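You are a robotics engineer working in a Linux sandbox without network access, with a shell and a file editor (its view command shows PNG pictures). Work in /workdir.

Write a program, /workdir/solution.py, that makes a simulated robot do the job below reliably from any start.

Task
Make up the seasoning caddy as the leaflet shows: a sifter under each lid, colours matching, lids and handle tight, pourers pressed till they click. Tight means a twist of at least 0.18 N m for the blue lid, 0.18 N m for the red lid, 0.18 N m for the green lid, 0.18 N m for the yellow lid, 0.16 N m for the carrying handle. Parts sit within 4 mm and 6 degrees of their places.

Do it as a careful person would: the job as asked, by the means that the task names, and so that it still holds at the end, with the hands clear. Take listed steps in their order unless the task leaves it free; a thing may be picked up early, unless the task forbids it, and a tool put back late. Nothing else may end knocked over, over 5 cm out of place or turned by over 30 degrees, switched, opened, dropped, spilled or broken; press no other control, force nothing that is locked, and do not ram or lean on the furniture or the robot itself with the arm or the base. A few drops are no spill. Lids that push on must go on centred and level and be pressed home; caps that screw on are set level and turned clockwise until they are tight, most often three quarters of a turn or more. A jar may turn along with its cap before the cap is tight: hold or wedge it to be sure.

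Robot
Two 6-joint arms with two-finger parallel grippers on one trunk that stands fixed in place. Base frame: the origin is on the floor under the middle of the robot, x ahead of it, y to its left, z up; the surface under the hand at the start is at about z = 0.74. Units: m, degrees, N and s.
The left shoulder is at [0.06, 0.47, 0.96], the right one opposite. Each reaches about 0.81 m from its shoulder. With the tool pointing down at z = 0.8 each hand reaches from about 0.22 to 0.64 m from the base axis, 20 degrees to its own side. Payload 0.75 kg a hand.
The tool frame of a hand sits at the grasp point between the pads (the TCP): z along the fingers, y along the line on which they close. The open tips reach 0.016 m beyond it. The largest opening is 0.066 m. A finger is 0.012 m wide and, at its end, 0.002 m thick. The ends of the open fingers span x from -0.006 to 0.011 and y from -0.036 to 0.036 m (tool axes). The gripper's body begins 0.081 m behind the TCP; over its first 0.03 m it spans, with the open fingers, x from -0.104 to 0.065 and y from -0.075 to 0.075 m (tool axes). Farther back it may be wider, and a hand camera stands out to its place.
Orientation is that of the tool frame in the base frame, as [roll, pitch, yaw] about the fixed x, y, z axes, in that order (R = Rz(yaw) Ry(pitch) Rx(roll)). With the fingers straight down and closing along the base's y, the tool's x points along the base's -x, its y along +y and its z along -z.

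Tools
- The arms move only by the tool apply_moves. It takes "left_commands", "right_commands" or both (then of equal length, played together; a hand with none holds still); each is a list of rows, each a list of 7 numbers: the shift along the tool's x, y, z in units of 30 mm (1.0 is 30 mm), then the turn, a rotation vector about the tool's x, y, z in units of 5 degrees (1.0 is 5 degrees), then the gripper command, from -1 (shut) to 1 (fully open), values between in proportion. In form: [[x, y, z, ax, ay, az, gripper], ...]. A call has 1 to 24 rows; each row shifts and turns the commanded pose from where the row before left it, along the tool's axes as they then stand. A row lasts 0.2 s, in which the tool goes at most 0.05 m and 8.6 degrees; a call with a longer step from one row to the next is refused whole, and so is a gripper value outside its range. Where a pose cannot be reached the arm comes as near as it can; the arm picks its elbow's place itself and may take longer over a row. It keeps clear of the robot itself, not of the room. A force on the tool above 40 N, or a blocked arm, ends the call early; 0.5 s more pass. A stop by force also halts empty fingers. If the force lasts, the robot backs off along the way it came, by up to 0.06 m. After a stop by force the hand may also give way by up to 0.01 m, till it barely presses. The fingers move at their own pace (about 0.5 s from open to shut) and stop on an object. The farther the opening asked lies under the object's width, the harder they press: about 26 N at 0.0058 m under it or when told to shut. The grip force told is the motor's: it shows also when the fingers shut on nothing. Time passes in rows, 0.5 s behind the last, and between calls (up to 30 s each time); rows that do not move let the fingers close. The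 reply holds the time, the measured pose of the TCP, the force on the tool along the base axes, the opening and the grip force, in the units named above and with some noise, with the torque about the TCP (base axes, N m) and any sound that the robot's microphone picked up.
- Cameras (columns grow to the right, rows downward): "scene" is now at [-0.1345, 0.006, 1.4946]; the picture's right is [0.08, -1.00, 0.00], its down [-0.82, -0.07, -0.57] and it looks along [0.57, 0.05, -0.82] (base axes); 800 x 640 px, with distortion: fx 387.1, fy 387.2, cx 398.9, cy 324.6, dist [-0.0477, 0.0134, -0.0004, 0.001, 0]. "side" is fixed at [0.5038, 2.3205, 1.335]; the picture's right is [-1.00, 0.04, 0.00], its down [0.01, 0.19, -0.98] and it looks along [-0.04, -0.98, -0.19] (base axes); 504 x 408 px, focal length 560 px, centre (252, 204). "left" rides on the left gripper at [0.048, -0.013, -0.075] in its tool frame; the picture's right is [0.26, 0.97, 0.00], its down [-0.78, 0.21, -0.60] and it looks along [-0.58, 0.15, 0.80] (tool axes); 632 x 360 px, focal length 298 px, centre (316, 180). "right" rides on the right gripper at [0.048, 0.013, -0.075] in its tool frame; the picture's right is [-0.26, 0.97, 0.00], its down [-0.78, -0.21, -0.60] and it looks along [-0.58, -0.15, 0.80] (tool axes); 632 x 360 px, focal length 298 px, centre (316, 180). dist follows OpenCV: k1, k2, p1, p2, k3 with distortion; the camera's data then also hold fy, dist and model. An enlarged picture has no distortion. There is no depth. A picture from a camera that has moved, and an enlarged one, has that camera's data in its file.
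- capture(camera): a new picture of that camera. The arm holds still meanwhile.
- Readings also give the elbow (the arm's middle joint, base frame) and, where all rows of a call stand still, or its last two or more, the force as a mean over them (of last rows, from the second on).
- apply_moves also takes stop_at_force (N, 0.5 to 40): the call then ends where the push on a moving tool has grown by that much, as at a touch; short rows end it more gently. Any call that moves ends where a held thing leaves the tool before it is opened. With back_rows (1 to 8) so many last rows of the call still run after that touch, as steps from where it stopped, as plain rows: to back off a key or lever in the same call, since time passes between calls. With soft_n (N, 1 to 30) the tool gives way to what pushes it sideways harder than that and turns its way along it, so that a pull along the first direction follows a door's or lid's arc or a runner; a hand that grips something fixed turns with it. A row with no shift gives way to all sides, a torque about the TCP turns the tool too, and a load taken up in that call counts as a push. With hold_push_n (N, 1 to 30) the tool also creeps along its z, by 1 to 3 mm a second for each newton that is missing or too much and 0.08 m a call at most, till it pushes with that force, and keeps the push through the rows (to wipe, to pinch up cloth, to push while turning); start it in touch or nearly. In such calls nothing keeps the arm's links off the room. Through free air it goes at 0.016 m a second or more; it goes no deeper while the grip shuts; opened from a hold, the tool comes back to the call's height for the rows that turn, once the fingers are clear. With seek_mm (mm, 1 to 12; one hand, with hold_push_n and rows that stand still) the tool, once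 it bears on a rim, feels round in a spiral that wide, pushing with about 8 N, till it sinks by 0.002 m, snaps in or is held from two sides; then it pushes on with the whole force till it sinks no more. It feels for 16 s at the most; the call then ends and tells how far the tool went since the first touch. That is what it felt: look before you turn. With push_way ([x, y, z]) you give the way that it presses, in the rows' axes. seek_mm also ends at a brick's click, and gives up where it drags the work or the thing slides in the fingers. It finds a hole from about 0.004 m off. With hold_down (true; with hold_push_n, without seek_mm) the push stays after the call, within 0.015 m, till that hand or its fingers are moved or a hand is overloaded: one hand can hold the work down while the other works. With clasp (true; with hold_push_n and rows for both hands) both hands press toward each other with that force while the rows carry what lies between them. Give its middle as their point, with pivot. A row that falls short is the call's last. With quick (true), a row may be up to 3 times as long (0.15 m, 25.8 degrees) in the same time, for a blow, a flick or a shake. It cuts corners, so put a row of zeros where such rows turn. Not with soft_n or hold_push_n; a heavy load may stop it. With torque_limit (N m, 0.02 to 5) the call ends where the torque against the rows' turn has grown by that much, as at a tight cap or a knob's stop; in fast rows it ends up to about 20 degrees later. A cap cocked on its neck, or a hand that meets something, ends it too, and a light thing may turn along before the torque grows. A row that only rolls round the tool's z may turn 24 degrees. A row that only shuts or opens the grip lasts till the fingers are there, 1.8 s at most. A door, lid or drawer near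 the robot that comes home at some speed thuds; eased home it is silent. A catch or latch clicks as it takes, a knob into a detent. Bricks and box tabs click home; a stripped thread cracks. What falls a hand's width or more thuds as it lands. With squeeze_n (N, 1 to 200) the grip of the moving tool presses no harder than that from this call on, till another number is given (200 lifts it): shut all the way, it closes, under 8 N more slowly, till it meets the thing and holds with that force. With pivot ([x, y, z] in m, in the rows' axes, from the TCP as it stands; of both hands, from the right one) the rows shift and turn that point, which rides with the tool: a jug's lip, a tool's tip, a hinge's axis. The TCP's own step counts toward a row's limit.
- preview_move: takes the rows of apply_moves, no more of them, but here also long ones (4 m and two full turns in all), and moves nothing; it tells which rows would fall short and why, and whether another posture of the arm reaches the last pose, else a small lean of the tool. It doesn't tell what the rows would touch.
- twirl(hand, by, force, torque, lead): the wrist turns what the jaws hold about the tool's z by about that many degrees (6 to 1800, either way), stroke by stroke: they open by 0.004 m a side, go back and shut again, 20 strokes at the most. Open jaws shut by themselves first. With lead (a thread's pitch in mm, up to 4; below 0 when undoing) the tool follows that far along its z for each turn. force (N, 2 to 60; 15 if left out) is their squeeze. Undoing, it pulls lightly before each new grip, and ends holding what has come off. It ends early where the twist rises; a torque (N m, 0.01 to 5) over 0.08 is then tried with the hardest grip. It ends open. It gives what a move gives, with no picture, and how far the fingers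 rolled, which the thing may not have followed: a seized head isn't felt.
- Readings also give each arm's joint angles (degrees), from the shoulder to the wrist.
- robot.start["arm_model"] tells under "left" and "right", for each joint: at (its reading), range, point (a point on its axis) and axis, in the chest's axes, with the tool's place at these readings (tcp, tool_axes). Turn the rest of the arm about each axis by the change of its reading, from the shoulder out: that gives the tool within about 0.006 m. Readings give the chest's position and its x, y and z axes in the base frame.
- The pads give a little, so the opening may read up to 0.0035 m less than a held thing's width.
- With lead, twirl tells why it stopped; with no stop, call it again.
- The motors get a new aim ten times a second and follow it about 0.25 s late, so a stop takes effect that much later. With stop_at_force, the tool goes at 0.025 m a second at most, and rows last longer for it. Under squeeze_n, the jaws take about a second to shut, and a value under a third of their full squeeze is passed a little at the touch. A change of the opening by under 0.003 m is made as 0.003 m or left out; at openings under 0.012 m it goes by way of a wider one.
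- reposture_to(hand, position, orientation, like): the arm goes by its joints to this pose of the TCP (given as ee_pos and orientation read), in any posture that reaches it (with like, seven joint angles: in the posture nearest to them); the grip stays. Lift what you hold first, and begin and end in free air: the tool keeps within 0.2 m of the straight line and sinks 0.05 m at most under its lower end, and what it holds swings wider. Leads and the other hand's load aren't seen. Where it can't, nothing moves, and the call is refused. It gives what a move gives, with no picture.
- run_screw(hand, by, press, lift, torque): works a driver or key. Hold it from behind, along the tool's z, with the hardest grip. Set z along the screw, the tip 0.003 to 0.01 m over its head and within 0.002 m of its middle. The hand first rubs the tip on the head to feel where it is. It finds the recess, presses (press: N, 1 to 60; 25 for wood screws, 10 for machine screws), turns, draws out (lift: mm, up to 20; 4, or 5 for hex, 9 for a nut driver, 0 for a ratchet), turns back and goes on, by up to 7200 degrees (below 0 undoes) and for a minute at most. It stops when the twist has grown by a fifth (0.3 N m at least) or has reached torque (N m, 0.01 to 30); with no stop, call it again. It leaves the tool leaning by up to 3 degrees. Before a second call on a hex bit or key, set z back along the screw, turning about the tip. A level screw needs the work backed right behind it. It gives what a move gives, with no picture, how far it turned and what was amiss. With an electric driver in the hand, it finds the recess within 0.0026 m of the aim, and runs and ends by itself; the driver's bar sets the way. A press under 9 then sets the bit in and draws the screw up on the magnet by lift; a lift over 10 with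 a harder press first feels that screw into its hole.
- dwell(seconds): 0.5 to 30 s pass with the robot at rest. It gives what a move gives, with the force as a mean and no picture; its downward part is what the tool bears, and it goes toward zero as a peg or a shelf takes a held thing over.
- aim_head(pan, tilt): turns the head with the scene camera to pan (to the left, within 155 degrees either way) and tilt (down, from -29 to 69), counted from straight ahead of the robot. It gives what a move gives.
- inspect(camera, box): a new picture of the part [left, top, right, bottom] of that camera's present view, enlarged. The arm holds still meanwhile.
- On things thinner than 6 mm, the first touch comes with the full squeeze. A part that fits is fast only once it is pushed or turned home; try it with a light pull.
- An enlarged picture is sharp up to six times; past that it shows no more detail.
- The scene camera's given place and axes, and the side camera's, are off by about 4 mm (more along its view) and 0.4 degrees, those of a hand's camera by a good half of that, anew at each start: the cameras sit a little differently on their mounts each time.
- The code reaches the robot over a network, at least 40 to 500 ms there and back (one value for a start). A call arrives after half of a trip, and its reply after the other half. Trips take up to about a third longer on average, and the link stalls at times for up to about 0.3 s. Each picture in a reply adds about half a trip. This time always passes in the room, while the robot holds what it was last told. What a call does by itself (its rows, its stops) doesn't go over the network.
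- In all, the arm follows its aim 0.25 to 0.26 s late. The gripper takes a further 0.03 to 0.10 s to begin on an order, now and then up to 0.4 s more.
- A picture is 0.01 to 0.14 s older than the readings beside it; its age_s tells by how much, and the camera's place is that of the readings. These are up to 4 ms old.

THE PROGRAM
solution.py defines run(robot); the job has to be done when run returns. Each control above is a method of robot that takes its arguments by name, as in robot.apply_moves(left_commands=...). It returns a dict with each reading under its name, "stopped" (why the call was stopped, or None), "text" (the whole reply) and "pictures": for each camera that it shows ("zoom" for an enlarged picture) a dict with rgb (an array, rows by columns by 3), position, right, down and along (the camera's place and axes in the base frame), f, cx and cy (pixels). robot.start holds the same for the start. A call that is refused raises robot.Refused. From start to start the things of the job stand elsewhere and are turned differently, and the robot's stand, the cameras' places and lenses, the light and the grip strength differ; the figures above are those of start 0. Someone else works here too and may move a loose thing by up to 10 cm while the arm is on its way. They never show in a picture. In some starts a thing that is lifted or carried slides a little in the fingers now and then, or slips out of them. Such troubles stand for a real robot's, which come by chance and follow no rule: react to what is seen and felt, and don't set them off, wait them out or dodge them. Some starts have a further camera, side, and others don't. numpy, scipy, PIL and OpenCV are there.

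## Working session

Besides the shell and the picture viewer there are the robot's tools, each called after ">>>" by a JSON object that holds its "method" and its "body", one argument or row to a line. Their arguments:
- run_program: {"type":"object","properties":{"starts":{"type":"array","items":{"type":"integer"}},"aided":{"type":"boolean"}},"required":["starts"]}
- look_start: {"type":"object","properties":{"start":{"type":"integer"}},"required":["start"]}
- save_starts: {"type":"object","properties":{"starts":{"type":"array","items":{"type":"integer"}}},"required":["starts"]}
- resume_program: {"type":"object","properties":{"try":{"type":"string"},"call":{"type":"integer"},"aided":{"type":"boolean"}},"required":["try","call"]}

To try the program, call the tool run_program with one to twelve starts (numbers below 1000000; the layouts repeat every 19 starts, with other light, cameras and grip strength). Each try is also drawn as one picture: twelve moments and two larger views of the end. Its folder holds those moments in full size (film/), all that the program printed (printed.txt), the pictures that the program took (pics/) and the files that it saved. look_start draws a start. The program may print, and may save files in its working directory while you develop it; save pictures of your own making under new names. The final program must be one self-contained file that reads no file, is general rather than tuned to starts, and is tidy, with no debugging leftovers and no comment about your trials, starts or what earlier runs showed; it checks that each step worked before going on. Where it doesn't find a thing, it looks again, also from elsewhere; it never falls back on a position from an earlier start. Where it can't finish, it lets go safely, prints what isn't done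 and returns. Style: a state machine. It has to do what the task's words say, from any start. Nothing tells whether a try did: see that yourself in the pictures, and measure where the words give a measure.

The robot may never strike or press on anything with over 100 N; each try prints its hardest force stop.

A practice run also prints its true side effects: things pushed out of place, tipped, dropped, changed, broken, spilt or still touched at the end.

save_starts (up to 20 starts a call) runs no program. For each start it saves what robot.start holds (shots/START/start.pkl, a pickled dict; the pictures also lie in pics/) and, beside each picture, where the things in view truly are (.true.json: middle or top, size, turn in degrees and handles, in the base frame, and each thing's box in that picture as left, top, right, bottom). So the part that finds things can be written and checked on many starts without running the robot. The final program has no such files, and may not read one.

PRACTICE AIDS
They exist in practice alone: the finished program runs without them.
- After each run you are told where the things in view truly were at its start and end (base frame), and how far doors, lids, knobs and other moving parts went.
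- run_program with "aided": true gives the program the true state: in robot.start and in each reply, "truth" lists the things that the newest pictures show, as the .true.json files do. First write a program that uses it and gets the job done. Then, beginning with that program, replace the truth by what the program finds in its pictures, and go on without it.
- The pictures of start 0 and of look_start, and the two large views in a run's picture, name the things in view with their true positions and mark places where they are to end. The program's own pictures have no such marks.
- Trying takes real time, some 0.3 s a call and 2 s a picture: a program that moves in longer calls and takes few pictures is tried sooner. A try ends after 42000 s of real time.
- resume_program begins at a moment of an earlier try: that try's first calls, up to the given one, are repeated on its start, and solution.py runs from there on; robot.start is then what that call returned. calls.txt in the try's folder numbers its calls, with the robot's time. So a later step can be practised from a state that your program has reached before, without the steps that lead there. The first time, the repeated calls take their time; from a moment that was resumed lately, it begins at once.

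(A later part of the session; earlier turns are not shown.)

```bash
cd /workdir && ls src exp runs && wc -l src/* exp/*
```

```text
exp:
base.py
dev.py
e1.py
e2.py
e3.py
e4.py
e5.py
e6.py
e7.py
e8.py
e9.py
prim.py

runs:
002_start0
003_start0
004_start0
004_start13
004_start8
005_start13
006_start16
007_start14
007_start15
007_start3
007_start5
007_start7
007_start9
008_start0
009_start0
010_start0
011_start0
012_start0
013_start0
014_start0
015_start0
016_start0

src:
00_head.py
10_geom.py
20_arm.py
30_view.py
40_caddy.py
45_parts.py
50_hand.py
   20 src/00_head.py
   88 src/10_geom.py
  226 src/20_arm.py
  122 src/30_view.py
  114 src/40_caddy.py
  144 src/45_parts.py
  141 src/50_hand.py
   34 exp/base.py
   21 exp/dev.py
   29 exp/e1.py
   19 exp/e2.py
   18 exp/e3.py
   11 exp/e4.py
   17 exp/e5.py
   15 exp/e6.py
   25 exp/e7.py
   21 exp/e8.py
   15 exp/e9.py
   31 exp/prim.py
 1111 total
```

```bash
cd /workdir && cat src/00_head.py src/10_geom.py src/20_arm.py
```

```text
"""Makes up the seasoning caddy in the order of its leaflet.

Lengths are in metres and angles in radians unless a name says otherwise.
"""
import copy
import itertools

import cv2
import numpy as np
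from scipy.spatial.transform import Rotation

DEG = np.pi / 180
UP = np.array([0.0, 0.0, 1.0])
TABLE = 0.74


class Trouble(Exception):
    """A step did not work out; the message says what was seen or felt."""


# ---------------------------------------------------------------- geometry

def rot_x(a):
    c, s = np.cos(a), np.sin(a)
    return np.array([[1.0, 0, 0], [0, c, -s], [0, s, c]])


def rot_y(a):
    c, s = np.cos(a), np.sin(a)
    return np.array([[c, 0, s], [0, 1.0, 0], [-s, 0, c]])


def rot_z(a):
    c, s = np.cos(a), np.sin(a)
    return np.array([[c, -s, 0], [s, c, 0], [0, 0, 1.0]])


def rot(vector):
    return cv2.Rodrigues(np.asarray(vector, float))[0]


def rot_vector(R):
    return Rotation.from_matrix(R).as_rotvec()


def norm(v):
    return np.linalg.norm(v, axis=-1)


def unit(v):
    v = np.asarray(v, float)
    return v / np.maximum(norm(v), 1e-12)[..., None]


def wrap(a):
    return (a + np.pi) % (2 * np.pi) - np.pi


def bearing(v):
    return np.arctan2(v[1], v[0])


def heading(a):
    """Level unit vectors at the bearings a."""
    a = np.asarray(a, float)
    return np.stack([np.cos(a), np.sin(a), 0 * a], -1)


def at_height(p, z):
    return np.array([p[0], p[1], z])


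def between(a, b):
    """The smallest rotation that turns direction a into direction b."""
    axis = np.cross(a, b)
    return rot(unit(axis) * np.arctan2(norm(axis), np.dot(a, b)))


def angle_between(a, b):
    return np.arctan2(norm(np.cross(a, b)), np.dot(a, b))


def hand_axes(yaw, tilt=0.0):
    """Fingers down and leaning by tilt toward the bearing yaw, the hand's camera on the other side."""
    return rot_z(yaw) @ rot_y(np.pi - tilt)


def gauss_newton(residual, x, steps=3, scale=None):
    """Least squares; with scale, its first residuals are weighted down beyond that size.

    residual(x) returns (measured residuals, prior residuals). Returns x and its information matrix.
    """
    x = np.array(x, float)
    for _ in range(steps):
        data, prior = residual(x)
        r = np.concatenate([data, prior])
        J = np.stack([(np.concatenate(residual(x + 1e-6 * e)) - r) / 1e-6 for e in np.eye(len(x))], 1)
        step = np.zeros(len(x))
        for _ in range(4 if scale else 1):
            w = np.ones(len(r))
            if scale:
                w[:len(data)] = 1 / (1 + ((r + J @ step)[:len(data)] / scale) ** 2)
            info = J.T @ (J * w[:, None]) + 1e-9 * np.eye(len(x))
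            step = -np.linalg.solve(info, J.T @ (w * r))
        x += step
    return x, info


# ---------------------------------------------------------------- arms

UPPER_ARM = np.array([0.05955, 0.0, 0.3])
FOREARM = 0.3
TOOL = 0.1996
OPEN = 0.066
# The readings hold only while the elbow stays well bent.
JOINT_LOW = np.array([-170, -100, 35, -150, 20, -171]) * DEG
JOINT_HIGH = np.array([170, 64, 165, 150, 121, 171]) * DEG
STIFFNESS = np.array([70.0, 146.0, 140.0, 25.0, 35.0, 18.0])
FRICTION_PLAY = np.array([0.22, 0.70, 0.42, 0.12, 0.18, 0.35]) * DEG
STILL = np.array([0.04, 0.05, 0.08, 0.1, 0.1, 0.2]) * DEG
# Calibration: five joint offsets, shift and turn of the base, shift and turn of the camera.
CALIBRATION_SPREAD = np.concatenate([np.array([1, 1, 5, 4, 4]) * DEG, [0.01] * 3, np.array([0.5, 0.5, 2]) * DEG,
                                     [0.003] * 3, [0.3 * DEG] * 3])


def chain(q):
    """TCP, tool axes, joint points and joint axes, from the shoulder, for the joint angles q."""
    waist = rot_z(q[0])
    upper = waist @ rot_y(q[1])
    fore = upper @ rot_y(q[2])
    elbow = upper @ UPPER_ARM
    wrist = elbow + FOREARM * fore[:, 2]
    rolled = fore @ rot_z(q[3])
    R = rolled @ rot_y(q[4]) @ rot_z(q[5])
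    points = np.array([0 * elbow, 0 * elbow, elbow, wrist, wrist, wrist])
    axes = np.array([UP, waist[:, 1], waist[:, 1], fore[:, 2], rolled[:, 1], R[:, 2]])
    return wrist + TOOL * R[:, 2], R, points, axes


def inverse(p, R, roll):
    """Joint angles for a pose from the shoulder, the last one nearest to roll; None if out of reach."""
    wrist = p - TOOL * R[:, 2]
    upper, bend = norm(UPPER_ARM), np.arctan2(UPPER_ARM[0], UPPER_ARM[2])
    c = (wrist @ wrist - upper ** 2 - FOREARM ** 2) / (2 * upper * FOREARM)
    if abs(c) > 1:
        return None
    e = np.arccos(c)
    waist = bearing(wrist)
    shoulder = (np.arctan2(norm(wrist[:2]), wrist[2]) - bend
                - np.arctan2(FOREARM * np.sin(e), upper + FOREARM * np.cos(e)))
    M = (rot_z(waist) @ rot_y(shoulder + e + bend)).T @ R
    last = roll + wrap(np.arctan2(M[2, 1], -M[2, 0]) - roll)
    return np.array([waist, shoulder, e + bend, np.arctan2(M[1, 2], M[0, 2]), np.arccos(np.clip(M[2, 2], -1, 1)), last])


def wrench_torques(q, force, torque=(0, 0, 0)):
    """The joint torques with which the tool exerts this force and torque at the TCP."""
    p, _, points, axes = chain(q)
    return np.cross(axes, p - points) @ np.asarray(force, float) + axes @ np.asarray(torque, float)


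def sag(q):
    """How far each motor's aim must lead its joint to bear the arm's weight."""
    _, R, points, axes = chain(q)
    upper, fore, tool = (axes @ np.cross(v, 9.81 * UP) for v in (points[2], points[3] - points[2], R[:, 2]))
    return np.array([0, 0.2 * upper[1] + 0.225 * fore[1] - 0.2, 0.2 * fore[2], 0.07 * tool[3], 0.025 * tool[4], 0]) * DEG


class Arm:
    """One arm: its calibrated kinematics, and moves that make up for its soft, rubbing joints."""

    def __init__(self, robot, name):
        self.robot, self.name = robot, name
        self.side = 1.0 if name == "right" else -1.0
        model = robot.start["arm_model"][name]
        self.shoulder = np.array(robot.start["chest position"]) + model["point"][1]
        self.calibration = np.zeros(len(CALIBRATION_SPREAD))
        self.lens = np.array([0.0477, 0.0126 * self.side, -0.0752])
        along = unit([-0.5769, -0.1528 * self.side, 0.8024])
        right = unit(np.cross(along, -UP))
        self.lens_axes = np.stack([right, np.cross(along, right), along], 1) * [-1, -1, 1]
        self.opening = OPEN
        self.load = 0.0
        self.play = np.stack([0 * FRICTION_PLAY, FRICTION_PLAY], 1)
        self.play_spread = np.tile(np.eye(2) * (0.12 * DEG) ** 2, (6, 1, 1))
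        self.read(robot.start)
        self.aim = self.q + sag(self.q)

    # -- kinematics

    def read(self, reply):
        get = lambda key: np.array(reply[f"{self.name}_{key}"], float)
        angles = get("joint angles")[[0, 1, 3, 4, 5, 6]] * DEG * [self.side, 1, 1, self.side, 1, self.side]
        # The TCP's reading is finer than the rounded joint readings, so it sharpens them.
        p, _, points, axes = chain(angles)
        J = np.cross(axes, p - points).T
        self.q = angles + J.T @ np.linalg.solve(J @ J.T + 0.01 * np.eye(3), get("ee_pos") - self.shoulder - p)
        self.width, self.grip_force = float(get("grip_width")), float(get("grip_force"))
        self.force, self.torque = get("force"), get("ft_torque")
        self.reply = reply

    def pose(self, q=None, calibration=None):
        """Where the TCP truly is at the joint readings q, and its axes."""
        c = self.calibration if calibration is None else calibration
        p, R = chain((self.q if q is None else q) + np.r_[0, c[:5]])[:2]
        base = rot(c[8:11])
        return self.shoulder + c[5:8] + base @ p, base @ R

    def mount(self, calibration=None):
        """The camera's place and axes in the tool frame."""
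        c = self.calibration if calibration is None else calibration
        return self.lens + c[11:14], self.lens_axes @ rot(c[14:17])

    def camera(self, q=None, calibration=None):
        p, R = self.pose(q, calibration)
        lens, axes = self.mount(calibration)
        return p + R @ lens, R @ axes

    def solve(self, p, R, roll=0.0, margin=0.0):
        """The joint readings that put the TCP truly at this pose, or None."""
        c = self.calibration
        base = rot(c[8:11])
        q = inverse(base.T @ (p - self.shoulder - c[5:8]), base.T @ R, roll + c[4])
        if q is None:
            return None
        q -= np.r_[0, c[:5]]
        return q if np.all(q > JOINT_LOW + margin) and np.all(q < JOINT_HIGH - margin) else None

    def path(self, poses, start=None):
        """Joint readings along a list of poses, or None if one is out of reach."""
        qs = [self.q if start is None else start]
        for p, R in poses:
            qs.append(self.solve(p, R, qs[-1][5]))
            if qs[-1] is None:
                return None
        return qs[1:]

    # -- moves

    def lead(self, q, force=(0, 0, 0), torque=(0, 0, 0)):
        """How far the aims lead the joints, friction apart, when the tool exerts this force and torque."""
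        return sag(q) + wrench_torques(q, np.asarray(force) + 9.81 * self.load * UP, torque) / STIFFNESS

    def send(self, aims, openings=None, **options):
        """Runs the motors' aims through these joint angles, a row each."""
        rows, ends = [], []
        last = self.aim
        for k, aim in enumerate(aims):
            (p0, R0), (p1, R1) = chain(last)[:2], chain(aim)[:2]
            turn = max(norm(rot_vector(R0.T @ R1)), np.abs(aim - last).max() / 2)
            parts = int(max(1, np.ceil(norm(p1 - p0) / 0.045), np.ceil(turn / (8 * DEG))))
            if openings is not None:
                self.opening = openings[k]
            for q in np.linspace(last, aim, parts + 1)[1:]:
                p1, R1 = chain(q)[:2]
                rows.append([*(R0.T @ (p1 - p0) / 0.03), *(rot_vector(R0.T @ R1) / (5 * DEG)),
                             np.clip(2 * self.opening / OPEN - 1, -1, 1)])
                ends.append(q)
                p0, R0 = p1, R1
            last = aim
        for k in range(0, len(rows), 24):
            commands = {f"{self.name}_commands": np.array(rows[k:k + 24]).tolist()}
            reply = self.robot.apply_moves(**commands, **options)
            self.read(reply)
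            self.aim = ends[k:k + 24][-1]
            if reply["stopped"]:
                self.find_aim()
                return reply["stopped"]
        return None

    def find_aim(self):
        """Works out the motors' aims from the force reading, after a call was cut short."""
        _, _, points, axes = chain(self.q)
        torques = np.r_[np.cross(axes[:3], points[3] - points[:3]) @ self.force, axes[3:] @ self.torque]
        self.aim = self.q + sag(self.q) - torques / STIFFNESS

    def follow(self, qs, force=(0, 0, 0), torque=(0, 0, 0), free=True, **options):
        """Moves through the joint readings qs, a row each. Returns why it was stopped, or None."""
        aims, first, last = [], self.q, self.q
            ahead = qs[min(k + 1, len(qs) - 1)] - last
            moving = np.abs(ahead) > STILL
            way = np.sign(ahead) * moving if k == 0 else np.where(moving, np.sign(ahead), way)
            aims.append(q + self.lead(q, force, torque) + self.play[:, 0] + way * self.play[:, 1])
            last = np.where(moving, q, last)
        stopped = self.send(aims, **options)
        if free and not stopped:
            self.learn_play(way * (way * (self.q - first) > 0.12 * DEG))
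        return stopped

    def learn_play(self, way):
        """Learns from the joints that have just slid how far their aims must lead: a bias, and friction."""
        self.play_spread[:, 0, 0] += (0.05 * DEG) ** 2
        for j in np.nonzero(way)[0]:
            h, spread = np.array([1.0, way[j]]), self.play_spread[j]
            surprise = (self.aim - self.q - self.lead(self.q))[j] - h @ self.play[j]
            gain = spread @ h / (h @ spread @ h + (0.15 * DEG) ** 2)
            self.play[j] += gain * np.clip(surprise, -0.5 * DEG, 0.5 * DEG)
            self.play_spread[j] = spread - np.outer(gain, h @ spread)

    def line(self, p, R=None, step=0.03, turn=6 * DEG):
        """Joint readings along a straight, eased move to this pose, or None."""
        p0, R0 = self.pose()
        vector = np.zeros(3) if R is None else rot_vector(R @ R0.T)
        count = int(max(1, np.ceil(1.3 * norm(p - p0) / step), np.ceil(1.3 * norm(vector) / turn)))
        return self.path([(p0 + s * (p - p0), rot(s * vector) @ R0) for s in eased(count)])

    def swing(self, q):
        """Goes to the joint readings q by the joints, through free air."""
        aim = q + self.lead(q)
        count = int(max(2, np.ceil(norm(chain(q)[0] - chain(self.q)[0]) / 0.03),
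                        np.ceil(np.abs(aim - self.aim).max() / (7 * DEG))))
        return self.follow([self.q + s * (q - self.q) for s in eased(count)])

    def restart(self, q):
        """Goes to q by an absolute order, after which the motors' aims are known exactly."""
        aim = q + self.lead(q)
        p, R = chain(aim)[:2]
        like = np.insert(aim * [self.side, 1, 1, self.side, 1, self.side], 2, 0) / DEG
        self.read(self.robot.reposture_to(
            hand=self.name, position=(p + self.shoulder).tolist(), like=like.tolist(),
            orientation=Rotation.from_matrix(R).as_euler("xyz", degrees=True).tolist()))
        self.aim = aim

    def grip(self, opening, **options):
        return self.send([self.aim], [opening], **options)


def eased(count):
    """Shares of a move after each of its rows, slower at both ends."""
    s = np.arange(1, count + 1) / count
    return s - 0.6 * np.sin(2 * np.pi * s) / (2 * np.pi) if count > 2 else s
```

```bash
cd /workdir && cat src/30_view.py src/40_caddy.py src/45_parts.py
```

```text
# ---------------------------------------------------------------- pictures

class View:
    """A picture with its camera's place p and axes R (right, down, along)."""

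    def __init__(self, picture, pose=None, gain=(1, 1, 1)):
        self.raw = np.asarray(picture["rgb"])
        self.rgb = self.raw.astype(np.float32) * np.float32(gain)
        self.size = np.array(self.raw.shape[1::-1])
        self.focal = np.array([picture["f"], picture.get("fy", picture["f"])], float)
        self.centre = np.array([picture["cx"], picture["cy"]], float) - 0.5
        self.dist = picture.get("dist")
        u, _, vt = np.linalg.svd(np.array([picture["right"], picture["down"], picture["along"]], float).T)
        self.p, self.R = pose or (np.array(picture["position"], float), u @ vt)
        self.hidden = np.zeros(self.raw.shape[:2], np.float32)

    def moved(self, x, about):
        """The same picture, its camera turned by x[:3] about a point and shifted by x[3:]."""
        view, turn = copy.copy(self), rot(x[:3])
        view.p, view.R = about + turn @ (self.p - about) + x[3:], turn @ self.R
        return view

    def project(self, points):
        d = (np.asarray(points, float) - self.p) @ self.R
        n = d[..., :2] / np.maximum(d[..., 2:], 1e-3)
        if self.dist is not None:
            k1, k2, p1, p2, k3 = self.dist
            x, y = n[..., 0], n[..., 1]
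            r2 = np.minimum(x * x + y * y, 4.0)
            g = 1 + r2 * (k1 + r2 * (k2 + r2 * k3))
            n = np.stack([x * g + 2 * p1 * x * y + p2 * (r2 + 2 * x * x),
                          y * g + 2 * p2 * x * y + p1 * (r2 + 2 * y * y)], -1)
        return n * self.focal + self.centre

    def ray(self, pixels):
        n = (np.asarray(pixels, float) - self.centre) / self.focal
        if self.dist is not None:
            n = cv2.undistortPoints(n.reshape(-1, 1, 2), np.eye(3), np.array(self.dist, float)).reshape(n.shape)
        return np.concatenate([n, np.ones_like(n[..., :1])], -1) @ self.R.T

    def on_level(self, pixels, z):
        """The points at height z that these pixels show."""
        d = self.ray(pixels)
        return self.p + d * ((z - self.p[2]) / d[..., 2])[..., None]

    def scale(self, point):
        """Pixels to the metre at this point."""
        return self.focal[0] / max((point - self.p) @ self.R[:, 2], 0.02)

    def shows(self, pixels, margin=2):
        inside = np.all((pixels > margin) & (pixels < self.size - 1 - margin), -1)
        return inside & (sample(self.hidden, pixels) < 0.01)

    def hide(self, points, grow=0):
        """Marks what lies behind the convex hull of these points as unseen."""
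        pixels = np.clip(self.project(points), -5000, 5000).astype(np.int32)
        hull = cv2.convexHull(pixels)
        cv2.fillConvexPoly(self.hidden, hull, 1.0)
        if grow:
            cv2.polylines(self.hidden, [hull], True, 1.0, 2 * int(grow) + 1)


def sample(image, pixels):
    """The image's values at these pixels, interpolated."""
    pixels = np.asarray(pixels, np.float32)
    shape = pixels.shape[:-1]
    count = int(np.prod(shape))
    flat = np.zeros((-(-max(count, 1) // 1024) * 1024, 2), np.float32)
    flat[:count] = pixels.reshape(-1, 2)
    out = cv2.remap(image, flat.reshape(-1, 1024, 2), None, cv2.INTER_LINEAR, borderMode=cv2.BORDER_REPLICATE)
    return out.reshape(len(flat), -1)[:count].reshape(shape + image.shape[2:])


def blur(image, sigma):
    return cv2.GaussianBlur(image, (0, 0), sigma)


def chroma(rgb):
    """Colour apart from brightness: red against green, and yellow against blue."""
    r, g, b = np.moveaxis(np.asarray(rgb, np.float32), -1, 0)
    total = r + g + b + 30
    return np.stack([(r - g) / total, (0.5 * (r + g) - b) / total], -1)


def level_grid(low, high, z, cell):
    """Points of a level rectangle, x down its rows and y along them."""
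    x, y = np.meshgrid(np.arange(low[0], high[0], cell), np.arange(low[1], high[1], cell), indexing="ij")
    return np.stack([x, y, np.full_like(x, z)], -1)


def trace(view, points, inward, along, reach, likeness=None, least=5.0):
    """Looks for an edge across each point, within reach pixels.

    The edges run along `along`, inward points to the thing's own side, and likeness rates colours as the thing's.
    Returns the pixels found, the edges' normals, which points found an edge and which were in sight.
    """
    start = view.project(points)
    tangent = unit(view.project(points + 1e-4 * along) - start)
    normal = tangent[:, ::-1] * [1, -1]
    normal *= np.where(np.sum((view.project(points + 1e-4 * inward) - start) * normal, 1) < 0, -1, 1)[:, None]
    steps = np.arange(-np.ceil(reach) - 3, np.ceil(reach) + 3.01, 0.5)
    grid = start[:, None] + normal[:, None] * steps[:, None]
    profile = sum(sample(view.rgb, grid + k * tangent[:, None]) for k in (-1.5, -0.5, 0.5, 1.5)) / 4
    profile = cv2.GaussianBlur(profile, (7, 1), 1.2, sigmaY=0.01)
    slope = norm(profile[:, 6:-4] - profile[:, 4:-6])
    steps = steps[5:-5]
    score = slope * np.exp(-0.5 * (steps / reach) ** 2)
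    if likeness:
        score *= likeness(profile[:, 10:], profile[:, :-10])
    score[:, [0, -1]] = 0
    score[:, 1:-1] *= (slope[:, 1:-1] >= slope[:, 2:]) & (slope[:, 1:-1] >= slope[:, :-2])
    rows, best = np.arange(len(points)), np.clip(score.argmax(1), 1, len(steps) - 2)
    a, b, c = (slope[rows, best + k] for k in (-1, 0, 1))
    shift = np.clip(0.25 * (a - c) / np.minimum(a - 2 * b + c, -1e-6), -0.25, 0.25)
    found = start + normal * (steps[best] + shift)[:, None]
    seen = view.shows(start) & view.shows(found + 2 * normal) & view.shows(found - 2 * normal)
    return found, normal, seen & (score[rows, best] > least), seen


def misfit(view, points, found, normal):
    """How many pixels each point lies off the edge that was found for it."""
    return np.sum((view.project(points) - found) * normal, 1)


# ---------------------------------------------------------------- the caddy

TOP = 0.765
WELL_DEPTH = 0.013
CADDY_HALF = np.array([0.15, 0.075])
WELLS = {"blue": (-0.108, -0.038, 0.0242), "red": (-0.036, -0.038, 0.0242), "green": (0.036, -0.038, 0.0242),
         "yellow": (0.108, -0.038, 0.0242), "black": (-0.108, 0.038, 0.0232), "orange": (0.108, 0.038, 0.0232),
         "steel": (0.05, 0.04, 0.0162)}
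STUD = (-0.012, 0.030)
WOOD = np.array([165.0, 143.0, 111.0])
ROOM_GREY = np.array([112.0, 115.0, 118.0])


def woodness(rgb):
    off = (chroma(rgb) - chroma(WOOD)) / np.float32([0.035, 0.04])
    return np.exp(-0.5 * np.sum(off * off, -1) ** 1.5)


def caddy_edges():
    """Points on the edges of the caddy's top, in its own frame, and the way to the wood from each."""
    ring = heading(np.linspace(0, 2 * np.pi, 36, endpoint=False))
    points = [np.array([x, y, 0]) + r * ring for x, y, r in WELLS.values()]
    inward = [ring] * len(WELLS)
    for side, (half, depth) in zip(heading(np.arange(4) * np.pi / 2), [CADDY_HALF[::-1], CADDY_HALF] * 2):
        run = np.arange(0.005 - half, half - 0.004, 0.005)
        points.append(depth * side + np.outer(run, np.cross(UP, side)))
        inward.append(np.tile(-side, (len(run), 1)))
    return np.vstack(points), np.vstack(inward)


class Caddy:
    """Where the caddy stands: the middle of its top and its turn."""

    EDGES, INWARD = caddy_edges()

    def __init__(self, x, y, yaw):
        self.state = np.array([x, y, yaw], float)
        self.p, self.yaw, self.R = np.array([x, y, TOP]), yaw, rot_z(yaw)

    def at(self, x, y, z=0.0):
        return self.p + self.R @ [x, y, z]

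    def place(self, points):
        return self.p + points @ self.R.T

    def well(self, colour):
        """The middle of a well's floor."""
        return self.at(*WELLS[colour][:2], -WELL_DEPTH)

    def trace(self, view, reach):
        """The caddy's edge points that the view shows, with the pixels and normals found, and their share."""
        inward = self.INWARD @ self.R.T
        found, normal, good, seen = trace(view, self.place(self.EDGES), inward, np.cross(inward, UP), reach,
                                          lambda inner, outer: woodness(inner), 3.0)
        return self.EDGES[good], found[good], normal[good], max(seen.sum(), 60)

    def colour(self, view):
        """The colour of its wood in the raw picture."""
        pixels = view.project(self.place(self.EDGES + 0.005 * self.INWARD))
        return np.median(sample(view.raw, pixels[view.shows(pixels)]), 0)


def search_caddy(view, around, reach, yaws):
    """The pose at which the caddy's pattern best matches the wood in a view, and how well (0 to 1)."""
    cell, half = 0.004, 44
    span = reach + half * cell
    grid = level_grid(around[:2] - span, around[:2] + span, TOP, cell)
    pixels = view.project(grid)
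    smooth = blur(view.rgb, max(0.7, 0.3 * cell * view.scale(at_height(around, TOP))))
    image = np.float32((2 * woodness(sample(smooth, pixels)) - 1) * view.shows(pixels))
    offsets = level_grid([-half * cell] * 2, [(half + 0.5) * cell] * 2, 0, cell)
    best = (-1.0, None)
    for yaw in yaws:
        local = (offsets @ rot_z(yaw))[..., :2]
        outside = np.max(np.abs(local) - CADDY_HALF, -1)
        in_well = np.any([norm(local - [x, y]) < r for x, y, r in WELLS.values()], 0)
        pattern = np.float32(np.where(in_well, -1.0, np.where(outside < 0, 1.0, -0.5 * (outside < 0.02))))
        scores = cv2.matchTemplate(image, pattern, cv2.TM_CCORR) / np.abs(pattern).sum()
        i, j = np.unravel_index(scores.argmax(), scores.shape)
        if scores[i, j] > best[0]:
            best = (scores[i, j], Caddy(*grid[i + half, j + half, :2], yaw))
    return best[1], best[0]


def fit_caddy(views, caddy, reaches=(0.004, 0.002, 0.001)):
    """The caddy's pose from its edges in views whose places are known, and the share of edges that fit."""
    for reach in reaches:
        traces = [caddy.trace(view, max(2.0, reach * view.scale(caddy.p))) for view in views]
        start = caddy.state

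        def residual(x):
            moved = Caddy(*x)
            return (np.concatenate([misfit(v, moved.place(t[0]), *t[1:3]) for v, t in zip(views, traces)]),
                    (x - start) / [0.01, 0.01, 0.1])
        caddy = Caddy(*gauss_newton(residual, start, 2, max(0.5, 0.2 * reach * views[0].scale(caddy.p)))[0])
    return caddy, np.sum(np.abs(residual(caddy.state)[0]) < 1.2) / sum(t[3] for t in traces)


def register(view, caddy, reaches=(0.008, 0.006, 0.004, 0.002, 0.001, 0.001)):
    """Moves a view's camera till it sees the caddy where that stands. Returns it, its edges and their share."""
    first = view
    x = np.zeros(6)
    for reach in reaches:
        pixels = max(2.0, reach * view.scale(caddy.p))
        local, found, normal, seen = caddy.trace(view, pixels)

        def residual(x):
            return misfit(first.moved(x, caddy.p), caddy.place(local), found, normal), x / ([0.1] * 3 + [0.03] * 3)
        x = gauss_newton(residual, x, 2, max(0.4, pixels / 6))[0]
        view = first.moved(x, caddy.p)
    good = np.abs(residual(x)[0]) < 0.9
    return view, (caddy.place(local[good]), found[good], normal[good]), good.sum() / seen


# ---------------------------------------------------------------- parts

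PAINT = {"blue": (55, 95, 170), "red": (180, 55, 50), "green": (65, 135, 80), "yellow": (210, 175, 55),
         "orange": (200, 110, 45), "wood": (175, 140, 90)}


def likeness(rgb, colour):
    """How much these pixels look like a colour, from 0 to 1."""
    tint, light = chroma(rgb), np.mean(rgb, -1)
    if colour in PAINT:
        own = chroma(PAINT[colour])
        along, across = tint @ unit(own), tint @ unit(own[::-1] * [1, -1])
        strength = np.clip((along / norm(own) - 0.3) / 0.3, 0, 1)
        return np.float32(strength * np.exp(-0.5 * (np.arctan2(across, along) / (13 * DEG)) ** 4))
    grey = np.clip((0.1 - norm(tint)) / 0.04, 0, 1)
    return np.float32(grey * np.clip((95 - light) / 30, 0, 1) if colour == "black" else grey)


# Each kind of part is a stack of cylinders (radius, from, to), counted from its foot: all of it, and the
# pieces that a camera makes out, with their colour (None: the part's own) and whether their ends are shut.
BULK = {
    "jar": [(0.0233, 0, 0.052), (0.0185, 0.052, 0.07)],
    "cruet": [(0.0223, 0, 0.076), (0.017, 0.076, 0.086), (0.012, 0.086, 0.104)],
    "holder": [(0.015, 0, 0.061)],
    "sifter": [(0.019, 0, 0.01)],
    "lid": [(0.0235, 0, 0.023)],
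    "pourer": [(0.007, 0, 0.01), (0.0125, 0.01, 0.021), (0.0035, 0.021, 0.04)],
    "handle": [(0.006, 0, 0.125), (0.016, 0.125, 0.15)],
}
LOOKS = {
    "jar": [(0.0233, 0.0175, 0.045, None, False)],
    "cruet": [(0.0223, 0.0235, 0.0505, None, False)],
    "holder": [(0.015, 0, 0.057, "steel", False), (0.013, 0.0605, 0.0605, "steel", True), (0.003, 0.061, 0.061, "black", True)],
    "sifter": [(0.0188, 0, 0.01, "white", True)],
    "lid": [(0.0233, 0, 0.023, None, True)],
    "pourer": [(0.007, 0, 0.01, None, True), (0.0125, 0.01, 0.021, None, True), (0.003, 0.023, 0.038, "steel", False)],
    "handle": [(0.006, 0, 0.125, "steel", True), (0.016, 0.129, 0.146, "wood", True)],
}


class Part:
    """A turned part: where the middle of its foot is, and its axis from there to its top."""

    def __init__(self, kind, colour, p=(0, 0, 0), axis=UP):
        self.kind, self.colour = kind, colour
        self.p, self.axis = np.array(p, float), unit(axis)
        self.height = BULK[kind][-1][2]

    def __str__(self):
        return self.kind if self.colour in ("steel", "white", "wood") else f"{self.colour} {self.kind}"

    def at(self, height):
        return self.p + height * self.axis

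    def posed(self, p, axis=UP):
        return Part(self.kind, self.colour, p, axis)

    def distance(self, points, pieces=None):
        """How far points lie outside the part."""
        d = points - self.p
        z = d @ self.axis
        r = np.sqrt(np.maximum(np.sum(d * d, -1) - z * z, 0))
        gaps = [np.stack([r - radius, np.maximum(low - z, z - high)]) for radius, low, high, *_ in pieces or BULK[self.kind]]
        return np.min([np.hypot(*np.maximum(g, 0)) + np.minimum(g.max(0), 0) for g in gaps], 0)

    def hull(self, count=12):
        """Points round the rims of all its pieces."""
        ring = heading(np.arange(count) * 2 * np.pi / count) @ between(UP, self.axis).T
        return np.vstack([self.at(z) + radius * ring for radius, *ends in BULK[self.kind] for z in ends])

    def edges(self, eye):
        """The edges that an eye sees, as a list of (points, way into the piece, way along the edge, colour)."""
        sight = eye - self.p
        height = sight @ self.axis
        u = unit(sight - height * self.axis)
        v = np.cross(self.axis, u)
        groups = []
        for radius, low, high, colour, shut in LOOKS[self.kind]:
            limb = np.arccos(min(1.0, radius / np.sqrt(max(sight @ sight - height ** 2, 1e-8))))
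            angles = wrap(np.linspace(0, 2 * np.pi, int(16 + 1500 * radius), endpoint=False))
            out = np.outer(np.cos(angles), u) + np.outer(np.sin(angles), v)
            near = np.abs(angles) < limb - 0.1
            rows = []
            for z, way in ((low, -1), (high, 1)):
                if shut and way * (height - z) > 0:
                    rows += [(self.at(z) + radius * o, -o, np.cross(self.axis, o)) for o in out[~near | (low == high)]]
                elif high > low:
                    rows += [(self.at(z) + radius * o, -way * self.axis, np.cross(self.axis, o)) for o in out[near]]
            for o in (np.cos(limb) * u + np.sin(limb) * v, np.cos(limb) * u - np.sin(limb) * v):
                rows += [(self.at(z) + radius * o, -o, self.axis) for z in np.arange(low + 0.001, high, 0.0025)]
            if rows:
                points, inward, along = np.array(rows).transpose(1, 0, 2)
                others = [piece for piece in LOOKS[self.kind] if piece[:3] != (radius, low, high) and piece[2] > piece[1]]
                rays = points[:, None] + unit(eye - points)[:, None] * np.arange(0, 0.05, 0.001)[:, None]
                clear = self.distance(rays, others).min(1) > 0.0004 if others else np.ones(len(points), bool)
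                groups.append((points[clear], inward[clear], along[clear], colour or self.colour))
        return [group for group in groups if len(group[0])]

    def trace(self, view, reach):
        """Its edge points that a view shows, with the pixels and normals found, and how many were in sight."""
        results, seen = [], 0
        for points, inward, along, colour in self.edges(view.p):
            def rate(inner, outer):
                if colour == "white":
                    return likeness(inner, colour) * (np.min(inner, -1) > np.min(outer, -1))
                if colour == "steel":
                    return likeness(inner, colour)
                return likeness(inner, colour) * (1.15 - likeness(outer, colour))
            found, normal, good, in_sight = trace(view, points, inward, along, reach, rate, 2.5)
            results.append((points[good], found[good], normal[good]))
            seen += in_sight.sum()
        return (*(np.concatenate(column) for column in zip(*results)), seen)


def fit_part(views, part, shift, lean, reaches=(0.004, 0.003, 0.002, 0.001, 0.001)):
    """Fits a part's pose to its edges in some views.

    The columns of shift and lean span how far its middle is expected to be off and turned.
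    Returns the part as fitted, the share of its edges in sight that fit, and their number.
    """
    shift, lean = np.asarray(shift, float), np.asarray(lean, float)
    middle, first = part.at(part.height / 2), part

    def moved(x):
        axis = rot(lean @ x[3:]) @ first.axis
        return first.posed(middle + shift @ x[:3] - axis * first.height / 2, axis)

    x = np.zeros(6)
    for reach in reaches:
        pixels = [max(2.0, reach * view.scale(middle)) for view in views]
        traces = [part.trace(view, size) for view, size in zip(views, pixels)]
        traced = part

        def residual(x):
            now = moved(x)
            turn = between(traced.axis, now.axis)
            return np.concatenate([misfit(view, now.p + (t[0] - traced.p) @ turn.T, *t[1:3]) * min(1.0, 3 / size)
                                   for view, t, size in zip(views, traces, pixels)]), x
        x = gauss_newton(residual, x, 2, 0.6)[0]
        part = moved(x)
    count = int(np.sum(np.abs(residual(x)[0]) < 1.2))
    return part, count / max(sum(t[3] for t in traces), 30), count
```

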